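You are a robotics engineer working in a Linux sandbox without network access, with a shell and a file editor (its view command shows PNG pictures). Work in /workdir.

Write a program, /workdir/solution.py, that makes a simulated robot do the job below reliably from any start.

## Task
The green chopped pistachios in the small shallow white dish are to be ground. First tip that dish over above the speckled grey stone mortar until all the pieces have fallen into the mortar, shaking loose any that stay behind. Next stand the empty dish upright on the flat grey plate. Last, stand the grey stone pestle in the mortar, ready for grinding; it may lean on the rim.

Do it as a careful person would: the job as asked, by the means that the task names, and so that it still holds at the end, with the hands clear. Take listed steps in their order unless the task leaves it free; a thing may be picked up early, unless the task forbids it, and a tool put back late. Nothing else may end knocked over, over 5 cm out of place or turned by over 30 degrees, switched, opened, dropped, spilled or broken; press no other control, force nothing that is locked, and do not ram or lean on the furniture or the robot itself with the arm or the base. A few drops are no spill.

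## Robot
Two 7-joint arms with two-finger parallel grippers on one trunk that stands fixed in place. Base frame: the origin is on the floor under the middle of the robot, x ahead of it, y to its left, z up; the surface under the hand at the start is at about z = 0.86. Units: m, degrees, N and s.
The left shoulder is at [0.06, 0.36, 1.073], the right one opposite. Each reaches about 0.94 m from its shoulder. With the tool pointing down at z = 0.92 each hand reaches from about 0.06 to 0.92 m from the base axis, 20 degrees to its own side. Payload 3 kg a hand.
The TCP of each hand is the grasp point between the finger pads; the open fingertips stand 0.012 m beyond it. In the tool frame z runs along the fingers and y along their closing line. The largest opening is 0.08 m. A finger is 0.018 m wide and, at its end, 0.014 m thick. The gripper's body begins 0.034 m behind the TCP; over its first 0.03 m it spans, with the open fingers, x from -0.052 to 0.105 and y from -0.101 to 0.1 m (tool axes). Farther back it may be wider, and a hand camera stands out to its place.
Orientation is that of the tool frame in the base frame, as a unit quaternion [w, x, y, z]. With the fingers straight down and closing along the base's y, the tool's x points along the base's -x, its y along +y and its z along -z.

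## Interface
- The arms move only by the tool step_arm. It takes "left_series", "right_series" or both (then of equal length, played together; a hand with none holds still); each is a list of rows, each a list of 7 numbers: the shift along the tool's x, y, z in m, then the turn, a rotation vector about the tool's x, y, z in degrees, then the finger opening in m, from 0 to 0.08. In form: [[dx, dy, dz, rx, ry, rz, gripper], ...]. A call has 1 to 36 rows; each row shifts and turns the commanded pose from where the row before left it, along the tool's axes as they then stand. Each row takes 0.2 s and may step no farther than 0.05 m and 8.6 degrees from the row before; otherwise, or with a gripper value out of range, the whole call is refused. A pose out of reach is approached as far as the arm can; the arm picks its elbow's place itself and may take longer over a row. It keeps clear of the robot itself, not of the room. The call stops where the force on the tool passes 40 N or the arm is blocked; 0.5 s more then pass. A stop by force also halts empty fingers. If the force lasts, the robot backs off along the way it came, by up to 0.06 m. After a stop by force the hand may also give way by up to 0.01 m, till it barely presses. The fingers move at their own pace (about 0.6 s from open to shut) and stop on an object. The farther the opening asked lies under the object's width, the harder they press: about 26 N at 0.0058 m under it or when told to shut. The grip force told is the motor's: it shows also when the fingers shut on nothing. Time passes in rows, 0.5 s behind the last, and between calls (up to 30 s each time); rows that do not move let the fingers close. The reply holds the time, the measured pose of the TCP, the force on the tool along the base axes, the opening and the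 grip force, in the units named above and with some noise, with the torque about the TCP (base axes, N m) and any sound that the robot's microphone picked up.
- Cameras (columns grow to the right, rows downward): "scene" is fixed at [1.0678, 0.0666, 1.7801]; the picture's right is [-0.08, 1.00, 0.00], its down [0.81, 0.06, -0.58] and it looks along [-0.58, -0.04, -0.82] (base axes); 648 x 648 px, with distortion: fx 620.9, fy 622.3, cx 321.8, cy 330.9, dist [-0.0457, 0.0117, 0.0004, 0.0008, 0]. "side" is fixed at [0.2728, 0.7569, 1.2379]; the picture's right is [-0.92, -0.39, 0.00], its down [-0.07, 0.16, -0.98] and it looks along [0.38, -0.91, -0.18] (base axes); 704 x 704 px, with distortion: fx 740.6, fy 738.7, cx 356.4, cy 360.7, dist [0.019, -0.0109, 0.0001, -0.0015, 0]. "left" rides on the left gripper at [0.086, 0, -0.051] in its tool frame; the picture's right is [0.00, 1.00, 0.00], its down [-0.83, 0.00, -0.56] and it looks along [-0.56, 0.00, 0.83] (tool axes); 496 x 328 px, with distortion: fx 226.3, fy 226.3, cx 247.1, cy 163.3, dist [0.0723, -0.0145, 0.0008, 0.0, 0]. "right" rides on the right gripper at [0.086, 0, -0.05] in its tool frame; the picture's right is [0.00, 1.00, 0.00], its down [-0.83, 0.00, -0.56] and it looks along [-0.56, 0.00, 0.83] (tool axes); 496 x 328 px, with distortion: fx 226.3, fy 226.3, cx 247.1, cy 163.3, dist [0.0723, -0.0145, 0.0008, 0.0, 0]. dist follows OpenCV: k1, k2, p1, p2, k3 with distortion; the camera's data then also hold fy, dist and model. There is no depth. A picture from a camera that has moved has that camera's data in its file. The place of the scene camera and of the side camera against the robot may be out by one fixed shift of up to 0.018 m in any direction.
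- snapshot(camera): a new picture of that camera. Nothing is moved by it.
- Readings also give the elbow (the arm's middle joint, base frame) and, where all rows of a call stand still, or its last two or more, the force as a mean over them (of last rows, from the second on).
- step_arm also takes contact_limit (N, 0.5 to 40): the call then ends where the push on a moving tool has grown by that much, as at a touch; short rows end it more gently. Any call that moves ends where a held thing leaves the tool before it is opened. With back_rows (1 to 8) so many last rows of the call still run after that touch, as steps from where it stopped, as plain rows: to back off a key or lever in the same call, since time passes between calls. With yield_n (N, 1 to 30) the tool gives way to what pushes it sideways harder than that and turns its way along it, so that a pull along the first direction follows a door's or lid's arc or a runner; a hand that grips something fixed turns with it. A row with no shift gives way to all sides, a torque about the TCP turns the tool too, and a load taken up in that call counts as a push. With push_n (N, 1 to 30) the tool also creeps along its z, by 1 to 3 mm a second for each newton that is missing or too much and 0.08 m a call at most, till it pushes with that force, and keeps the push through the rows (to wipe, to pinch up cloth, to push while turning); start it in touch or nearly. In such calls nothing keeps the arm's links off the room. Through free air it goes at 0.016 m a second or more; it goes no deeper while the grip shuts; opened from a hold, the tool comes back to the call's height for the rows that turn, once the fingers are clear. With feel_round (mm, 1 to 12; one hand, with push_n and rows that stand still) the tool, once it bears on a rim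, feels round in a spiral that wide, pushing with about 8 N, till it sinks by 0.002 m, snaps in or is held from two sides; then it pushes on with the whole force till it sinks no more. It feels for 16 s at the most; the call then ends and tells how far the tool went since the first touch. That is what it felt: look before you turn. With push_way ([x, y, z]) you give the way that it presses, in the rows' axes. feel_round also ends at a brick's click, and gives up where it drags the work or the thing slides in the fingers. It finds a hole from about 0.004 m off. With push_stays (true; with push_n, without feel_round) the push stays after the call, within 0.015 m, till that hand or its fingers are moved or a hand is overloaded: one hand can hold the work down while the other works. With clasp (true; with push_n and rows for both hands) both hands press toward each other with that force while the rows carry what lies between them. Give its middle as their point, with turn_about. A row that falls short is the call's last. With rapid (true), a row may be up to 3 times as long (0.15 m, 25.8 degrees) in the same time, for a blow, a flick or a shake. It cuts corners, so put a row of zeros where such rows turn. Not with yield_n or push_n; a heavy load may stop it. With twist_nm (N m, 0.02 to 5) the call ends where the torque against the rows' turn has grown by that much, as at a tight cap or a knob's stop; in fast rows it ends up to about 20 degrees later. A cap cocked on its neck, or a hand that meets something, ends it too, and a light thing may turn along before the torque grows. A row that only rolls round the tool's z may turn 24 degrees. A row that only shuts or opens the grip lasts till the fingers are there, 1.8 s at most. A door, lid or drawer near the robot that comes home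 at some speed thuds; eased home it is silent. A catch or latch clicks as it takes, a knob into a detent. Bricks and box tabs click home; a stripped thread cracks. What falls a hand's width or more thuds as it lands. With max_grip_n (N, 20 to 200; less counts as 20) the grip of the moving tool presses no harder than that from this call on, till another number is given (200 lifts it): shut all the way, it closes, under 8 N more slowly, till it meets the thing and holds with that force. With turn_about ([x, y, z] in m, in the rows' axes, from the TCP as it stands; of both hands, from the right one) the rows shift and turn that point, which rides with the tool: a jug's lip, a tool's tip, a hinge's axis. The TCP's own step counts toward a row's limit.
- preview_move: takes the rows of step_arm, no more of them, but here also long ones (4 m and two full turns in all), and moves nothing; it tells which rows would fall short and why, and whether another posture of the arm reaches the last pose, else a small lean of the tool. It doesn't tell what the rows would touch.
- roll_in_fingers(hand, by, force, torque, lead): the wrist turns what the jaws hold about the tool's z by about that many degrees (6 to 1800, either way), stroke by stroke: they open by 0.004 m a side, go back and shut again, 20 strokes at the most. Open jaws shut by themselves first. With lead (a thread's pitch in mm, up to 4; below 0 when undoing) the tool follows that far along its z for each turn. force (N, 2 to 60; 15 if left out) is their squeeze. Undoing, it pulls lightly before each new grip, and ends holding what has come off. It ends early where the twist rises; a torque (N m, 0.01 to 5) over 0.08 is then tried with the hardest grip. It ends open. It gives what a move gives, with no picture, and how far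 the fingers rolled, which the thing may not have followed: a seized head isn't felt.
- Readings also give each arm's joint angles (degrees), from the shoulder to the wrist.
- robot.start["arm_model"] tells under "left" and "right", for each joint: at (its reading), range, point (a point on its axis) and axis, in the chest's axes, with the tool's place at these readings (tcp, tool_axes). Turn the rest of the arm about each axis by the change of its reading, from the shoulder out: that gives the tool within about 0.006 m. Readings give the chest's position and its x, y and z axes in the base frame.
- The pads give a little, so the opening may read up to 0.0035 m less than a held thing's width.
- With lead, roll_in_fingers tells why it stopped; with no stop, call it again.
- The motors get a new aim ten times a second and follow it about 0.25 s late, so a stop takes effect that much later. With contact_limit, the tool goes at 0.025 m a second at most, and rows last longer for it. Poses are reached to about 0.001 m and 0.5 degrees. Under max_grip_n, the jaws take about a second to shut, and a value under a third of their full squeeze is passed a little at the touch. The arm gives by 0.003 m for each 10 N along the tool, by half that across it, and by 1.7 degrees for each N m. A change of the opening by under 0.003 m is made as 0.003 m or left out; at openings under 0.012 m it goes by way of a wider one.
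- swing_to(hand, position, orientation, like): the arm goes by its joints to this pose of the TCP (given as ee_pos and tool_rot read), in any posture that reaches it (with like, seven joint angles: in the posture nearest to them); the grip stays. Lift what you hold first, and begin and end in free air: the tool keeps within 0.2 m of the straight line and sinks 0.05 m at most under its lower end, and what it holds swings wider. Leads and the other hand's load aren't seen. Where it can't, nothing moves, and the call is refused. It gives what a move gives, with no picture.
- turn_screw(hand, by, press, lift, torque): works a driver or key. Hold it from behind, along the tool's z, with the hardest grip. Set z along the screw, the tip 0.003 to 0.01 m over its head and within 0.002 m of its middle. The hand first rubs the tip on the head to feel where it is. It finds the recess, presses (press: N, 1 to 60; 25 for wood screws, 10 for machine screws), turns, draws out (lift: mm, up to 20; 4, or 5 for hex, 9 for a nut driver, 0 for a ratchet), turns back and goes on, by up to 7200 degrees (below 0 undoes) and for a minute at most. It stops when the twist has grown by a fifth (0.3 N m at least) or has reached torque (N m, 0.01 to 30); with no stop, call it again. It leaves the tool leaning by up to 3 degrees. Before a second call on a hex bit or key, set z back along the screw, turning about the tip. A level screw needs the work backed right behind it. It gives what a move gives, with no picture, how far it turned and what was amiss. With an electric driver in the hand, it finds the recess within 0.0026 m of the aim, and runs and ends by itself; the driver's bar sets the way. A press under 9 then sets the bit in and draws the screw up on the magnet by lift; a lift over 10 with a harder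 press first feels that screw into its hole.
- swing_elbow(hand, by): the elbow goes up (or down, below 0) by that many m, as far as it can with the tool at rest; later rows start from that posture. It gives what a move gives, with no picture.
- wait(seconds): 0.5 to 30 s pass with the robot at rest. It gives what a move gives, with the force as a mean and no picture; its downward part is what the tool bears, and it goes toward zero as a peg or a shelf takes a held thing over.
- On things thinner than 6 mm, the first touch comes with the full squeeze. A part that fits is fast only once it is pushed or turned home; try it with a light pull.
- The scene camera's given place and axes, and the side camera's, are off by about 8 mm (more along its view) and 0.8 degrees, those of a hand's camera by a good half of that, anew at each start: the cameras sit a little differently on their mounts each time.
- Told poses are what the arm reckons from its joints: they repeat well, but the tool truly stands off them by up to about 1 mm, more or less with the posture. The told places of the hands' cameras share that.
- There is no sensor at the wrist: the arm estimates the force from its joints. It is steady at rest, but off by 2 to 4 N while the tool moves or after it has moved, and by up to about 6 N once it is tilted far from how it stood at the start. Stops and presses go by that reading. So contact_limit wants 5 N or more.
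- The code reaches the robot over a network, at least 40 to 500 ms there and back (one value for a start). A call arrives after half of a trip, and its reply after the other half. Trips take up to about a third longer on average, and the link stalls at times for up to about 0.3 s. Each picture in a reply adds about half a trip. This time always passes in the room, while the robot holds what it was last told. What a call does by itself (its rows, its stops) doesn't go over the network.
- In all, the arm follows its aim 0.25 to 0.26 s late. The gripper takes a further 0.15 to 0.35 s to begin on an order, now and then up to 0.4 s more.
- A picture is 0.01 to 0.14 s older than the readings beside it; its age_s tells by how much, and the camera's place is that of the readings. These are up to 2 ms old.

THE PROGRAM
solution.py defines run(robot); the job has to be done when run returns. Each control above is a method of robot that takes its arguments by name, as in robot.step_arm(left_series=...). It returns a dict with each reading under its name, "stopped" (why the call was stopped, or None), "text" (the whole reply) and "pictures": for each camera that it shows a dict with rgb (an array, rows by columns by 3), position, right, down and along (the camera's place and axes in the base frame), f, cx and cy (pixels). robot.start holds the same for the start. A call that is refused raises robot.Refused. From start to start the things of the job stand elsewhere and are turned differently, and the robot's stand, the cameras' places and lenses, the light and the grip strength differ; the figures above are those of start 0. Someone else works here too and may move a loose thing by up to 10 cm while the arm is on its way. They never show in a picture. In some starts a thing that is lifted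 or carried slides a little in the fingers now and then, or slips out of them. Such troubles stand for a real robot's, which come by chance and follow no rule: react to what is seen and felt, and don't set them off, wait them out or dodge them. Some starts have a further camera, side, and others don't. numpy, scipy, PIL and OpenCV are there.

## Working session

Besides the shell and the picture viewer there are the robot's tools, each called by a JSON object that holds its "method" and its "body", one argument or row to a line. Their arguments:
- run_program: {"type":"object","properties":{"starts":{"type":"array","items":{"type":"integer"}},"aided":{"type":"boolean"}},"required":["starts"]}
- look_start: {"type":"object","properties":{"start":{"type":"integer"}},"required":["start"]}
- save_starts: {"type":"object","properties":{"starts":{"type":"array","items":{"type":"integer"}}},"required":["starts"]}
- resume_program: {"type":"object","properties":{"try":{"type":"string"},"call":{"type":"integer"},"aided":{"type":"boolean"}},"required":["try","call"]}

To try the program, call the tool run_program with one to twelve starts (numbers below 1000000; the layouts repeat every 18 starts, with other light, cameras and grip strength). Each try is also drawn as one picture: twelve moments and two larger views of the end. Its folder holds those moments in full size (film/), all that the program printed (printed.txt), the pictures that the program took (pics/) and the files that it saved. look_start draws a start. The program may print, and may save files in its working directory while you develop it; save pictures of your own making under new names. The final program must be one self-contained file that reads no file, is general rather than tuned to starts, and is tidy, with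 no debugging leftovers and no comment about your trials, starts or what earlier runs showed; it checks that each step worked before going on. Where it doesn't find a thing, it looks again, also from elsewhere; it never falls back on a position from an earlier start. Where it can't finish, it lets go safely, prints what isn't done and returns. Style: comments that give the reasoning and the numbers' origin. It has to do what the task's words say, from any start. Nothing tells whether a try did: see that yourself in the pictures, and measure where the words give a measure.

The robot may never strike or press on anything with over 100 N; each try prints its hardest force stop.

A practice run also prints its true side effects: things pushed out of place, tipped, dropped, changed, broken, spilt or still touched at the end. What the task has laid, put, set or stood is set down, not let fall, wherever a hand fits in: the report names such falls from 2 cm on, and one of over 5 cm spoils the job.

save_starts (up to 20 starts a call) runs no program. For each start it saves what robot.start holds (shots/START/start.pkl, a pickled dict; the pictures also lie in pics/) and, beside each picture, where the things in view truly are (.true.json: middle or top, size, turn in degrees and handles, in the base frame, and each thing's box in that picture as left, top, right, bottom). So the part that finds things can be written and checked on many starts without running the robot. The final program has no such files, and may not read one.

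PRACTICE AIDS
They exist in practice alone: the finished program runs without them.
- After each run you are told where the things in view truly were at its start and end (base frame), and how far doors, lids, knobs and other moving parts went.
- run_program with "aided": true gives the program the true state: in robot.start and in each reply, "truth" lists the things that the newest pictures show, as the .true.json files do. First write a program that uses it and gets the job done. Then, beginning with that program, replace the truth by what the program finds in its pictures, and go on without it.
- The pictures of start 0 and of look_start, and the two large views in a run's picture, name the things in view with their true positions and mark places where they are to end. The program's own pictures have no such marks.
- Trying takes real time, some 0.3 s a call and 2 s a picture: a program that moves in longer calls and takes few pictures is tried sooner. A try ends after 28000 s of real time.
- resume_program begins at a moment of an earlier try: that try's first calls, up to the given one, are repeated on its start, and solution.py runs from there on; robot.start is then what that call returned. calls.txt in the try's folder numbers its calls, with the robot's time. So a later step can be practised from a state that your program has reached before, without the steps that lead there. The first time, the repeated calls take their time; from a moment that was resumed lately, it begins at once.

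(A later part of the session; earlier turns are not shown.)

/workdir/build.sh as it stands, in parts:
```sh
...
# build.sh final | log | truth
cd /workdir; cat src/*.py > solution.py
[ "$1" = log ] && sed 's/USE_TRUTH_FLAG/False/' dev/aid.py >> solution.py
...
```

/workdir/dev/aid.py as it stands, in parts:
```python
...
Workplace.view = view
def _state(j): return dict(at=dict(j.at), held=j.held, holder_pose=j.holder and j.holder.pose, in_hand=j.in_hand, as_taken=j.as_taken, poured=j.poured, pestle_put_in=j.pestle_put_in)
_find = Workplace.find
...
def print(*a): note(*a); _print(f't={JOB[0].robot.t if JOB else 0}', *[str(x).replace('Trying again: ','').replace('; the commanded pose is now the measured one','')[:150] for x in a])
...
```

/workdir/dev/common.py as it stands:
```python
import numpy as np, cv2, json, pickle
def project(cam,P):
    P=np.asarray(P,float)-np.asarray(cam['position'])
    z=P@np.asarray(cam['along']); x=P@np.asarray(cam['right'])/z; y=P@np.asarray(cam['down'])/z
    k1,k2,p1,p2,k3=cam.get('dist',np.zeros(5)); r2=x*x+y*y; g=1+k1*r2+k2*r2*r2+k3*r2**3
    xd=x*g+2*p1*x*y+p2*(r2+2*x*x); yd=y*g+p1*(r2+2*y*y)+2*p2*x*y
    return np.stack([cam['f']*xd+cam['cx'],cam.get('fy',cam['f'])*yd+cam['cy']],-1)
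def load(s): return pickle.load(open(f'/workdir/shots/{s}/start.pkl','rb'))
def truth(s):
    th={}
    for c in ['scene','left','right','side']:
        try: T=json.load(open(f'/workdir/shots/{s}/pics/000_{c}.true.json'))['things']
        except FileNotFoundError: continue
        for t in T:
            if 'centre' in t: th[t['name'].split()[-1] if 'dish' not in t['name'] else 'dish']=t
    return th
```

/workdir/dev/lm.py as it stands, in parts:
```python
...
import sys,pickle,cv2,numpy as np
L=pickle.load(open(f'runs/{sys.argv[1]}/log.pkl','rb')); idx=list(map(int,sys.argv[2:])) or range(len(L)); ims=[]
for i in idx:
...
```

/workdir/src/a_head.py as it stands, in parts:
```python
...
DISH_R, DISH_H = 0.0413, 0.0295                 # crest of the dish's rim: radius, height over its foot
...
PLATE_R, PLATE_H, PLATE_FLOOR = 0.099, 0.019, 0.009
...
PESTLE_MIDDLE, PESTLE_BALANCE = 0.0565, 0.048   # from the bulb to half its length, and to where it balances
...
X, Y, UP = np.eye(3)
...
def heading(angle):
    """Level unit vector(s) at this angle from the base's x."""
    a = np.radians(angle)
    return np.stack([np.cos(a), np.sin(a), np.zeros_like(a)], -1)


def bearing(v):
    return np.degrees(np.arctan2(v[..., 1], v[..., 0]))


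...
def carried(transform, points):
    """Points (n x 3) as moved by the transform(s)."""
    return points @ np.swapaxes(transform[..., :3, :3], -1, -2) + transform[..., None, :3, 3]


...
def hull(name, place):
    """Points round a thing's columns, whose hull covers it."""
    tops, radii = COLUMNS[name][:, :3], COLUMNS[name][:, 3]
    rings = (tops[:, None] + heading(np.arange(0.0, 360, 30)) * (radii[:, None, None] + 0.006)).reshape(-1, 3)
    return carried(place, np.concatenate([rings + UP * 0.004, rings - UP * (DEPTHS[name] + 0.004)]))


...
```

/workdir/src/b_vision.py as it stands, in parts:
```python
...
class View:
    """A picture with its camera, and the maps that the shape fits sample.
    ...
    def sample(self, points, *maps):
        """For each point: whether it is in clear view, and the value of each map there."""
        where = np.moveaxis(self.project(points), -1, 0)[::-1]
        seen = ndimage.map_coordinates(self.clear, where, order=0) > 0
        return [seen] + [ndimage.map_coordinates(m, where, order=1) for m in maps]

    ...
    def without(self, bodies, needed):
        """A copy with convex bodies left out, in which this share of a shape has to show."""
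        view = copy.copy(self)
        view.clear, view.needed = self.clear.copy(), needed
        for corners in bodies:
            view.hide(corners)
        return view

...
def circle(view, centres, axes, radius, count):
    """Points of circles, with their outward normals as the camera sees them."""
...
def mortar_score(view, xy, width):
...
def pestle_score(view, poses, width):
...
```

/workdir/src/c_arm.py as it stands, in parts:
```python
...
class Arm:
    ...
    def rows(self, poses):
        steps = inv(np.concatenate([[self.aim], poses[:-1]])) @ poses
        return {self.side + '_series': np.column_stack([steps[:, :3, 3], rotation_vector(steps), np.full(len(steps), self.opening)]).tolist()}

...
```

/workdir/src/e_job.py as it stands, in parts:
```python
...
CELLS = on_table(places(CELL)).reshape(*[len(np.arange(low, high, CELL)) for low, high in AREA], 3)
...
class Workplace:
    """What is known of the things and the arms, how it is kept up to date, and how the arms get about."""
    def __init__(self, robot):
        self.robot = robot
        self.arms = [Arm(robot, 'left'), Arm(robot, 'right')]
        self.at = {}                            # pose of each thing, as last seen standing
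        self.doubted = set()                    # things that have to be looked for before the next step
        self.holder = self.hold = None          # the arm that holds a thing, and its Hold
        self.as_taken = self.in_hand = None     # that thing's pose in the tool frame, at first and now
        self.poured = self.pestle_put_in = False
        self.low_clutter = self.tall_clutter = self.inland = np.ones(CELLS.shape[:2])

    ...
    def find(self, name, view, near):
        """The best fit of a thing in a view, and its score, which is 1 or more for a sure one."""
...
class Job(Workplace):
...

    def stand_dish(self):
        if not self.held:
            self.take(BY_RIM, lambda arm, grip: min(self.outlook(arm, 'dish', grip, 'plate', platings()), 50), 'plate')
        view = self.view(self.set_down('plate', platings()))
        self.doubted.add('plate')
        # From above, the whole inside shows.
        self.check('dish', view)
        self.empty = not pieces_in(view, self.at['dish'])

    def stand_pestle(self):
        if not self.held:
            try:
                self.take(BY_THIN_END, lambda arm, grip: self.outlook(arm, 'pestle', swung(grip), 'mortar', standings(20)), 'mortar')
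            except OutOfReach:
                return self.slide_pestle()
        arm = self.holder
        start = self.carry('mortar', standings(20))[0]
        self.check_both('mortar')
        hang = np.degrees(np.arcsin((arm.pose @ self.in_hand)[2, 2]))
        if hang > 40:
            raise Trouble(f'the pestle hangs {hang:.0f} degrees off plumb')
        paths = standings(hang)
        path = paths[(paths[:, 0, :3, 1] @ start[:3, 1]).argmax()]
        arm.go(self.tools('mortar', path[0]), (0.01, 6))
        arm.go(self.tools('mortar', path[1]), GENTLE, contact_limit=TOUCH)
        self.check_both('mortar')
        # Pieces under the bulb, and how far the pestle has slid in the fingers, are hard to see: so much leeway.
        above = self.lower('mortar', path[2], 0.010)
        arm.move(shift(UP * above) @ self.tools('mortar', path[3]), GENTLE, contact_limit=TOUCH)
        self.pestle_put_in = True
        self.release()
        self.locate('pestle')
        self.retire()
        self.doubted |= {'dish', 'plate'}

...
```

View /workdir/pics/a.png

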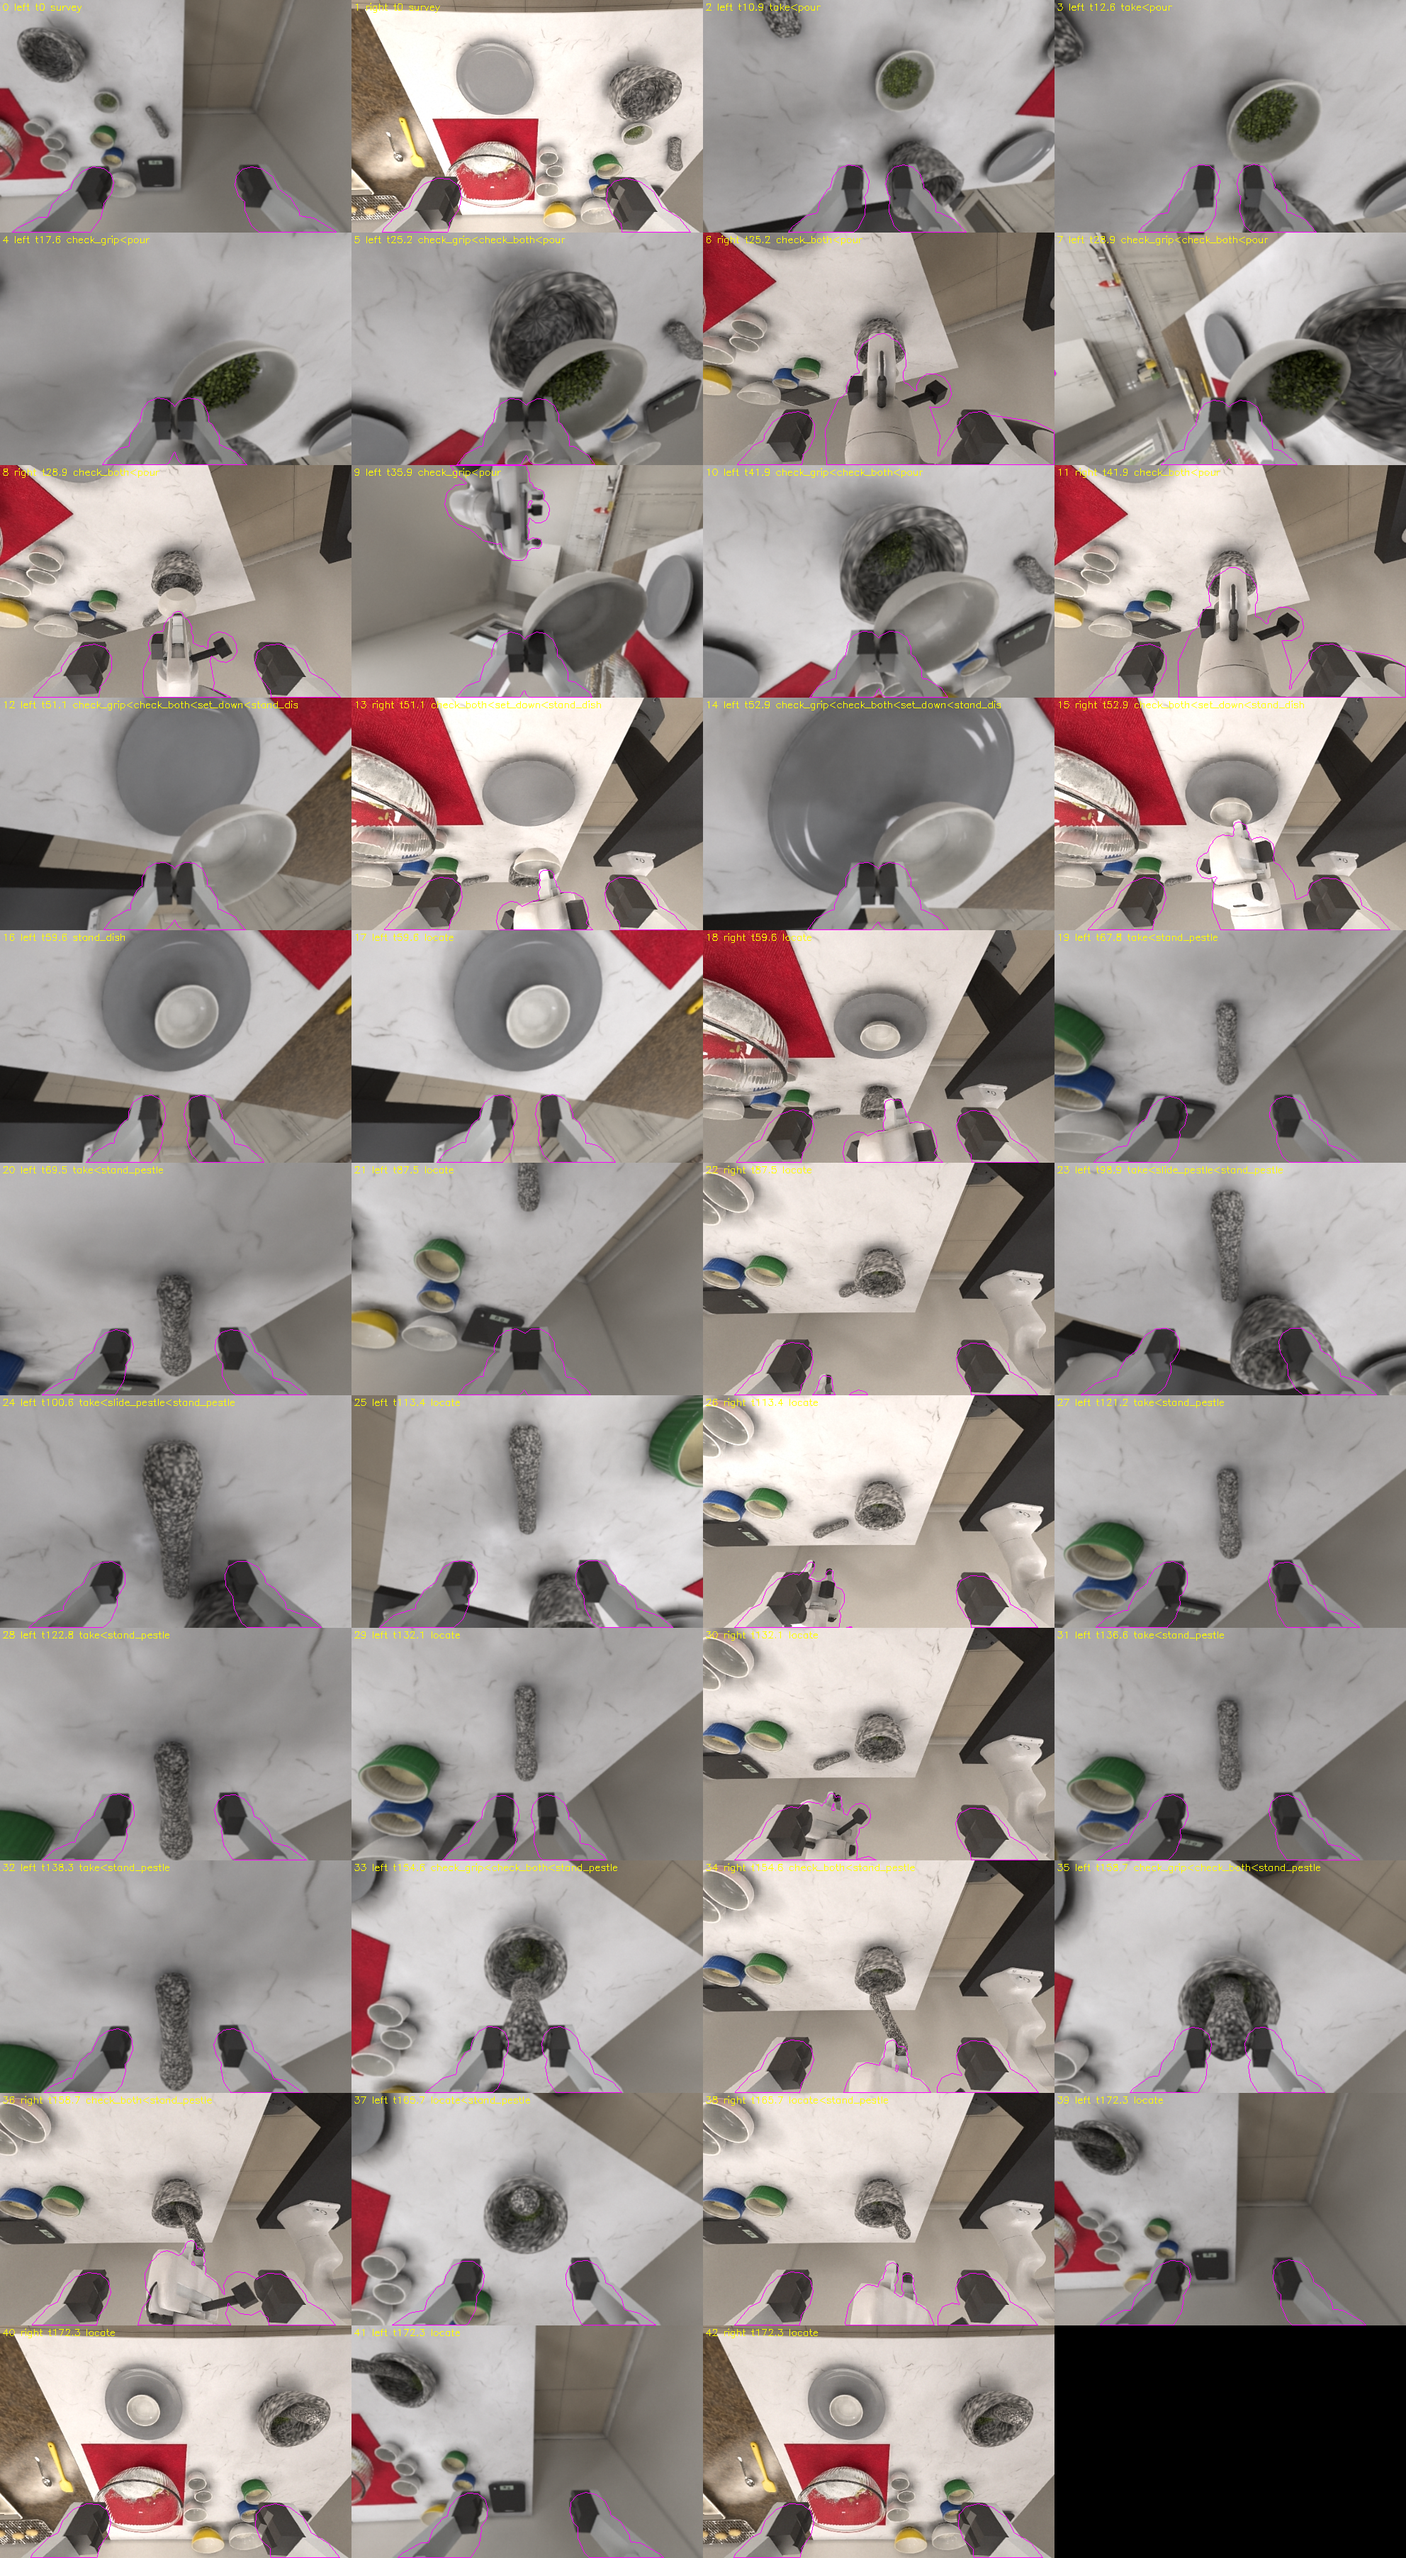

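```bash
cd /workdir && cat > dev/rp.py <<'E'
"""replay of logged vision calls"""
import sys,os,time,pickle,glob,types; sys.path.insert(0,'dev')
from common import load,truth
for f in sorted(glob.glob('src/*.py')): exec(compile(open(f).read(),f,'exec'))
RUNS=[r for p in os.environ.get('RUNS','015 016 024').split() for r in sorted(glob.glob(f'runs/{p}*')) if os.path.exists(r+'/log.pkl')]
CENTRE={'dish':UP*-0.0145,'pestle':X*PESTLE_MIDDLE,'mortar':UP*0.045,'plate':UP*0.01}
def mkview(e):
    v=View(e['picture'],e['tool'][:3,:3]@e['shift']); v.clear=e['clear'].copy(); return v
def wp(st):
    w=Workplace.__new__(Workplace); w.at=dict(st['at']); w.hold=st['held'] and types.SimpleNamespace(name=st['held'])
    w.holder=st['held'] and types.SimpleNamespace(pose=st['holder_pose']); w.in_hand=st['in_hand']; w.as_taken=st['as_taken']; w.poured=st['poured']; w.pestle_put_in=st['pestle_put_in']; w.low_clutter=np.ones(CELLS.shape[:2]); return w
def calls(kind,name,runs=None):
    for r in runs or RUNS:
        for i,e in enumerate(pickle.load(open(r+'/log.pkl','rb'))):
            for c in e['calls']:
                if c[0]==kind and c[1]==name: yield r[5:].replace('_start','s'),i,e,c
def err(name,p,e): return 1000*(carried(p,CENTRE[name][None])[0]-e['truth'][name]['centre'])
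def crop(v,pts,S=300,pad=.7,extra=None,gain=True):
    uv=v.project(pts); ok=(np.abs(uv-v.centre).max(1)<600); u=uv[ok] if ok.any() else np.array([[0,0],[496,328.]]); m=(u.min(0)+u.max(0))/2; h=min(max((u.max(0)-u.min(0)).max()*pad,20),260)
    k=S/(2*h); M=np.array([[k,0,S/2-k*m[0]],[0,k,S/2-k*m[1]]]); rgb=v.rgb.copy()
    cs,_=cv2.findContours(1-v.clear,cv2.RETR_LIST,cv2.CHAIN_APPROX_NONE); rgb=rgb.astype(np.uint8); cv2.drawContours(rgb,cs,-1,(255,0,255),1)
    im=cv2.warpAffine(rgb,M,(S,S),flags=cv2.INTER_CUBIC)
    for P,col in ((extra,(0,255,255)),(pts,(255,0,0))):
        if P is not None:
            for p in v.project(P)@M[:,:2].T+M[:,2]: cv2.circle(im,tuple(int(round(x)) for x in p.clip(-1e4,1e4)),1,col,-1)
    return im
def model(name,v,p):
    if name in('mortar','pestle'):
        global stone_score
        keep=stone_score; got=[]
        stone_score=lambda v,p,n,c,w: got.append(p[0])
        mortar_score(v,p[None,:2,3],0) if name=='mortar' else pestle_score(v,p[None],0)
        stone_score=keep; return got[0]
    return carried(p,heading(np.arange(0.,360,12))*(DISH_R if name=='dish' else PLATE_R)+UP*(name=='plate')*PLATE_H)
def sheet(ims,cols,out='pics/a.png'):
    ims=list(ims)
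    while len(ims)%cols: ims.append(ims[0]*0)
    cv2.imwrite(out,np.vstack([np.hstack(ims[i:i+cols]) for i in range(0,len(ims),cols)])[:,:,::-1])
def label(im,t): cv2.putText(im,t,(3,14),0,.42,(0,0,0),3); cv2.putText(im,t,(3,14),0,.42,(255,255,0),1); return im
E
cat > dev/ev.py <<'E'
# ev.py name [show expr] : replay finds, summarise by tag
exec(open('dev/rp.py').read())
from multiprocessing import Pool
name=sys.argv[1]
def one(r):
    out=[]
    for r,i,e,c in calls('find',name,[r]):
        v=mkview(e); w=wp(c[3]); t=time.process_time(); p,q=w.find(name,v,c[2]); t=time.process_time()-t
        d=err(name,p,e); T=c[4][0]; a=(bearing(p[:3,0])-bearing(T[:3,0])+180)%360-180 if name=='pestle' else 0
        vis=v.sample(model(name,v,T))[0].mean()
        tag=e['tag'].replace('check_grip<','own<').replace('check_both<','').replace('stand_pestle','sp').replace('stand_dish','sd').replace('set_down<','')
        x=dict(r=r,i=i,tag=tag,q=q,d=d,e=norm(d[:2]),a=a,t=t,vis=vis,dist=norm(v.eye-e['truth'][name]['centre']),put=c[3]['pestle_put_in'])
        if len(sys.argv)>2 and eval(sys.argv[2],globals(),x): x['im']=label(crop(v,model(name,v,p),extra=model(name,v,T)),f"{r}#{i} q{q:.2f} e{x['e']:.0f} a{a:.0f} {tag}")
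        out.append(x)
    return out
with Pool(2) as P: R=sum(P.map(one,RUNS,1),[])
pickle.dump([{k:v for k,v in x.items() if k!='im'} for x in R],open(f'/tmp/ev_{name}.pkl','wb'))
for tag in sorted({x['tag'] for x in R}):
    A=[x for x in R if x['tag']==tag]; good=[x for x in A if x['e']<15 and abs(x['a'])<30]; bad=[x for x in A if not(x['e']<15 and abs(x['a'])<30)]
    pc=lambda L,k,ps:np.round(np.percentile([abs(x[k]) for x in L],ps),2 if k=='q' else 1) if L else ''
    print(f"{tag:22s} good {len(good)} q{pc(good,'q',[0,10,50])} e{pc(good,'e',[50,90,100])} {pc(good,'a',[50,100]) if name=='pestle' else ''}| bad {len(bad)} (vis {sum(x['vis']>.85 for x in bad)}) q{np.round(sorted(x['q'] for x in bad)[-3:],2)} cpu {max(x['t'] for x in A):.1f}")
ims=[x['im'] for x in R if 'im' in x]
if ims: print(len(ims),'shown'); sheet(ims[:30],6 if len(ims)>12 else 4)
E
export OMP_NUM_THREADS=1; time python3 dev/ev.py mortar "e>9 and vis>.5"; time python3 dev/ev.py plate
```

```text
own<pour               good 36 q[0.34 0.37 0.44] e[3.2 4.5 5.5] | bad 18 (vis 0) q[0.22 0.23 0.25] cpu 0.1
own<sp                 good 21 q[0.2  0.39 0.51] e[ 2.1  3.6 14.1] | bad 7 (vis 0) q[0.16 0.21 0.22] cpu 0.1
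pour                   good 43 q[0.37 0.42 0.54] e[ 8.5 11.8 13.5] | bad 11 (vis 3) q[0.38 0.39 0.39] cpu 0.1
sp                     good 42 q[0.36 0.4  0.51] e[ 5.1 11.5 14.1] | bad 6 (vis 1) q[0.4  0.72 0.72] cpu 0.1
survey                 good 35 q[0.35 0.45 0.57] e[ 4.   7.5 11.2] | bad 1 (vis 0) q[0.33] cpu 0.2
50 shown
locate                 good 44 q[0.46 0.53 0.68] e[ 3.3 10.  12.5] | bad 26 (vis 8) q[0.54 0.55 0.56] cpu 0.0
own<sd                 good 34 q[0.05 0.1  0.37] e[ 3.3 11.9 14.1] | bad 2 (vis 0) q[0.07 0.1 ] cpu 0.0
sd                     good 32 q[0.39 0.64 0.75] e[11.  13.7 14.9] | bad 4 (vis 3) q[0.59 0.73 0.75] cpu 0.0
survey                 good 19 q[0.48 0.5  0.74] e[ 3.8  8.8 12.3] | bad 17 (vis 0) q[0.46 0.49 0.61] cpu 0.2
real	0m8.104s
user	0m14.249s
sys	0m1.121s

real	0m5.539s
user	0m9.849s
sys	0m0.731s
```

View /workdir/pics/a.png

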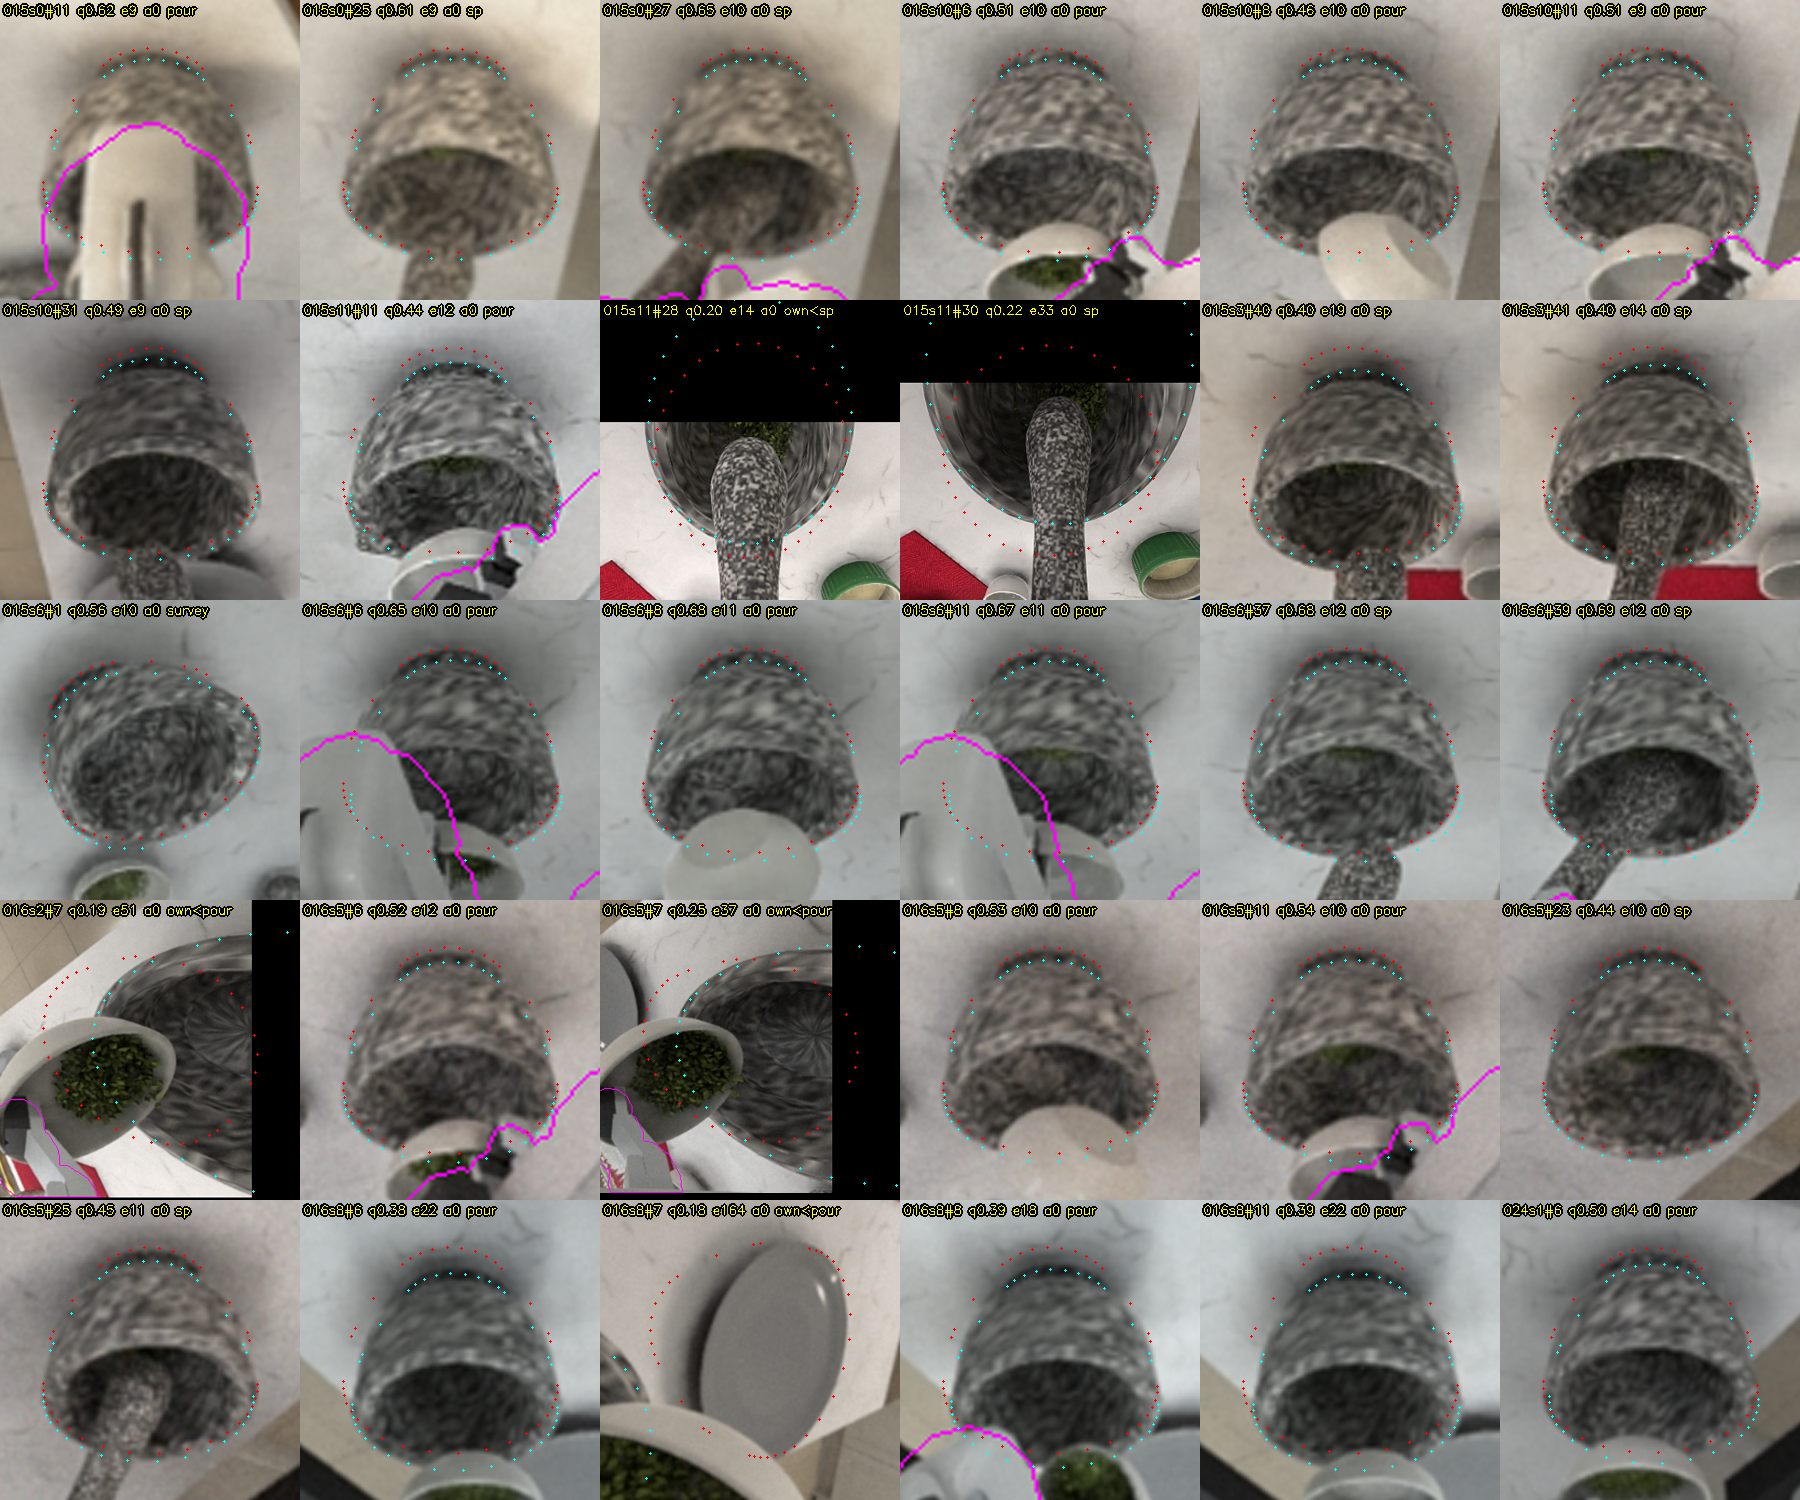

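```bash
cd /workdir && cat > dev/pf.py <<'E'
exec(open('dev/rp.py').read())
# brightness profile across the mortar's rim circle, near side and far side
rad=np.arange(.040,.072,.002); rows={'near':[], 'far':[], 'side':[]}
for r,i,e,c in calls('find','mortar'):
    v=mkview(e); T=c[4][0]
    if c[3]['held']: v=v.without([hull(c[3]['held'],c[3]['holder_pose']@c[3]['in_hand'])],.5)
    d=norm(v.eye-T[:3,3])
    if d>.36: continue
    b=bearing(v.eye-T[:3,3])
    for k,o in (('near',0),('far',180),('side',90),('side',-90)):
        P=T[:3,3]+UP*.09+heading(b+o+np.arange(-30,31,5.))[None]*rad[:,None,None]
        s,l=v.sample(P,v.even)
        if s.all(): rows[k].append(l.mean(1)-l.mean())
print(np.round(rad*1000).astype(int))
for k in rows: print(k,len(rows[k]),np.round(np.mean(rows[k],0),2))
# plate
rad=np.arange(.085,.112,.002); rows={'near':[], 'far':[], 'side':[]}
for r,i,e,c in calls('find','plate'):
    v=mkview(e); T=c[4][0]
    if c[3]['held']: v=v.without([hull(c[3]['held'],c[3]['holder_pose']@c[3]['in_hand'])],.5)
    b=bearing(v.eye-T[:3,3])
    for k,o in (('near',0),('far',180),('side',90),('side',-90)):
        P=T[:3,3]+UP*PLATE_H+heading(b+o+np.arange(-30,31,5.))[None]*rad[:,None,None]
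        s,l=v.sample(P,v.light)
        if s.all(): rows[k].append(l.mean(1)-l.mean())
print(np.round(rad*1000).astype(int))
for k in rows: print(k,len(rows[k]),np.round(np.mean(rows[k],0),2))
E
python3 dev/pf.py;  python3 dev/ev.py plate "(e>11 and vis>.5) or (q<.3 and vis>.5)"
```

```text
[40 42 44 46 48 50 52 54 56 58 60 62 64 66 68 70]
near 40 [-0.41 -0.42 -0.42 -0.42 -0.42 -0.41 -0.17  0.13  0.24  0.29  0.29  0.29
  0.28  0.32  0.4   0.43]
far 0 nan
side 9 [-0.54 -0.53 -0.48 -0.4  -0.35 -0.26 -0.09  0.03  0.07  0.12  0.16  0.15
  0.31  0.57  0.62  0.62]
[ 85  87  89  91  93  95  97  99 101 103 105 107 109 111]
near 89 [ 0.02  0.02  0.02  0.02  0.02  0.01  0.   -0.03 -0.05 -0.06 -0.05 -0.02
  0.02  0.08]
far 83 [-0.21 -0.2  -0.19 -0.17 -0.14 -0.1  -0.06  0.01  0.09  0.15  0.19  0.21
  0.21  0.21]
side 197 [-0.12 -0.12 -0.11 -0.11 -0.1  -0.08 -0.06 -0.01  0.05  0.1   0.12  0.13
  0.15  0.15]
locate                 good 44 q[0.46 0.53 0.68] e[ 3.3 10.  12.5] | bad 26 (vis 8) q[0.54 0.55 0.56] cpu 0.0
own<sd                 good 34 q[0.05 0.1  0.37] e[ 3.3 11.9 14.1] | bad 2 (vis 0) q[0.07 0.1 ] cpu 0.0
sd                     good 32 q[0.39 0.64 0.75] e[11.  13.7 14.9] | bad 4 (vis 3) q[0.59 0.73 0.75] cpu 0.0
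survey                 good 19 q[0.48 0.5  0.74] e[ 3.8  8.8 12.3] | bad 17 (vis 0) q[0.46 0.49 0.61] cpu 0.2
59 shown
numpy/_core/fromnumeric.py:3860: RuntimeWarning: Mean of empty slice.
  return _methods._mean(a, axis=axis, dtype=dtype,
numpy/_core/_methods.py:144: RuntimeWarning: invalid value encountered in scalar divide
  ret = ret.dtype.type(ret / rcount)
```

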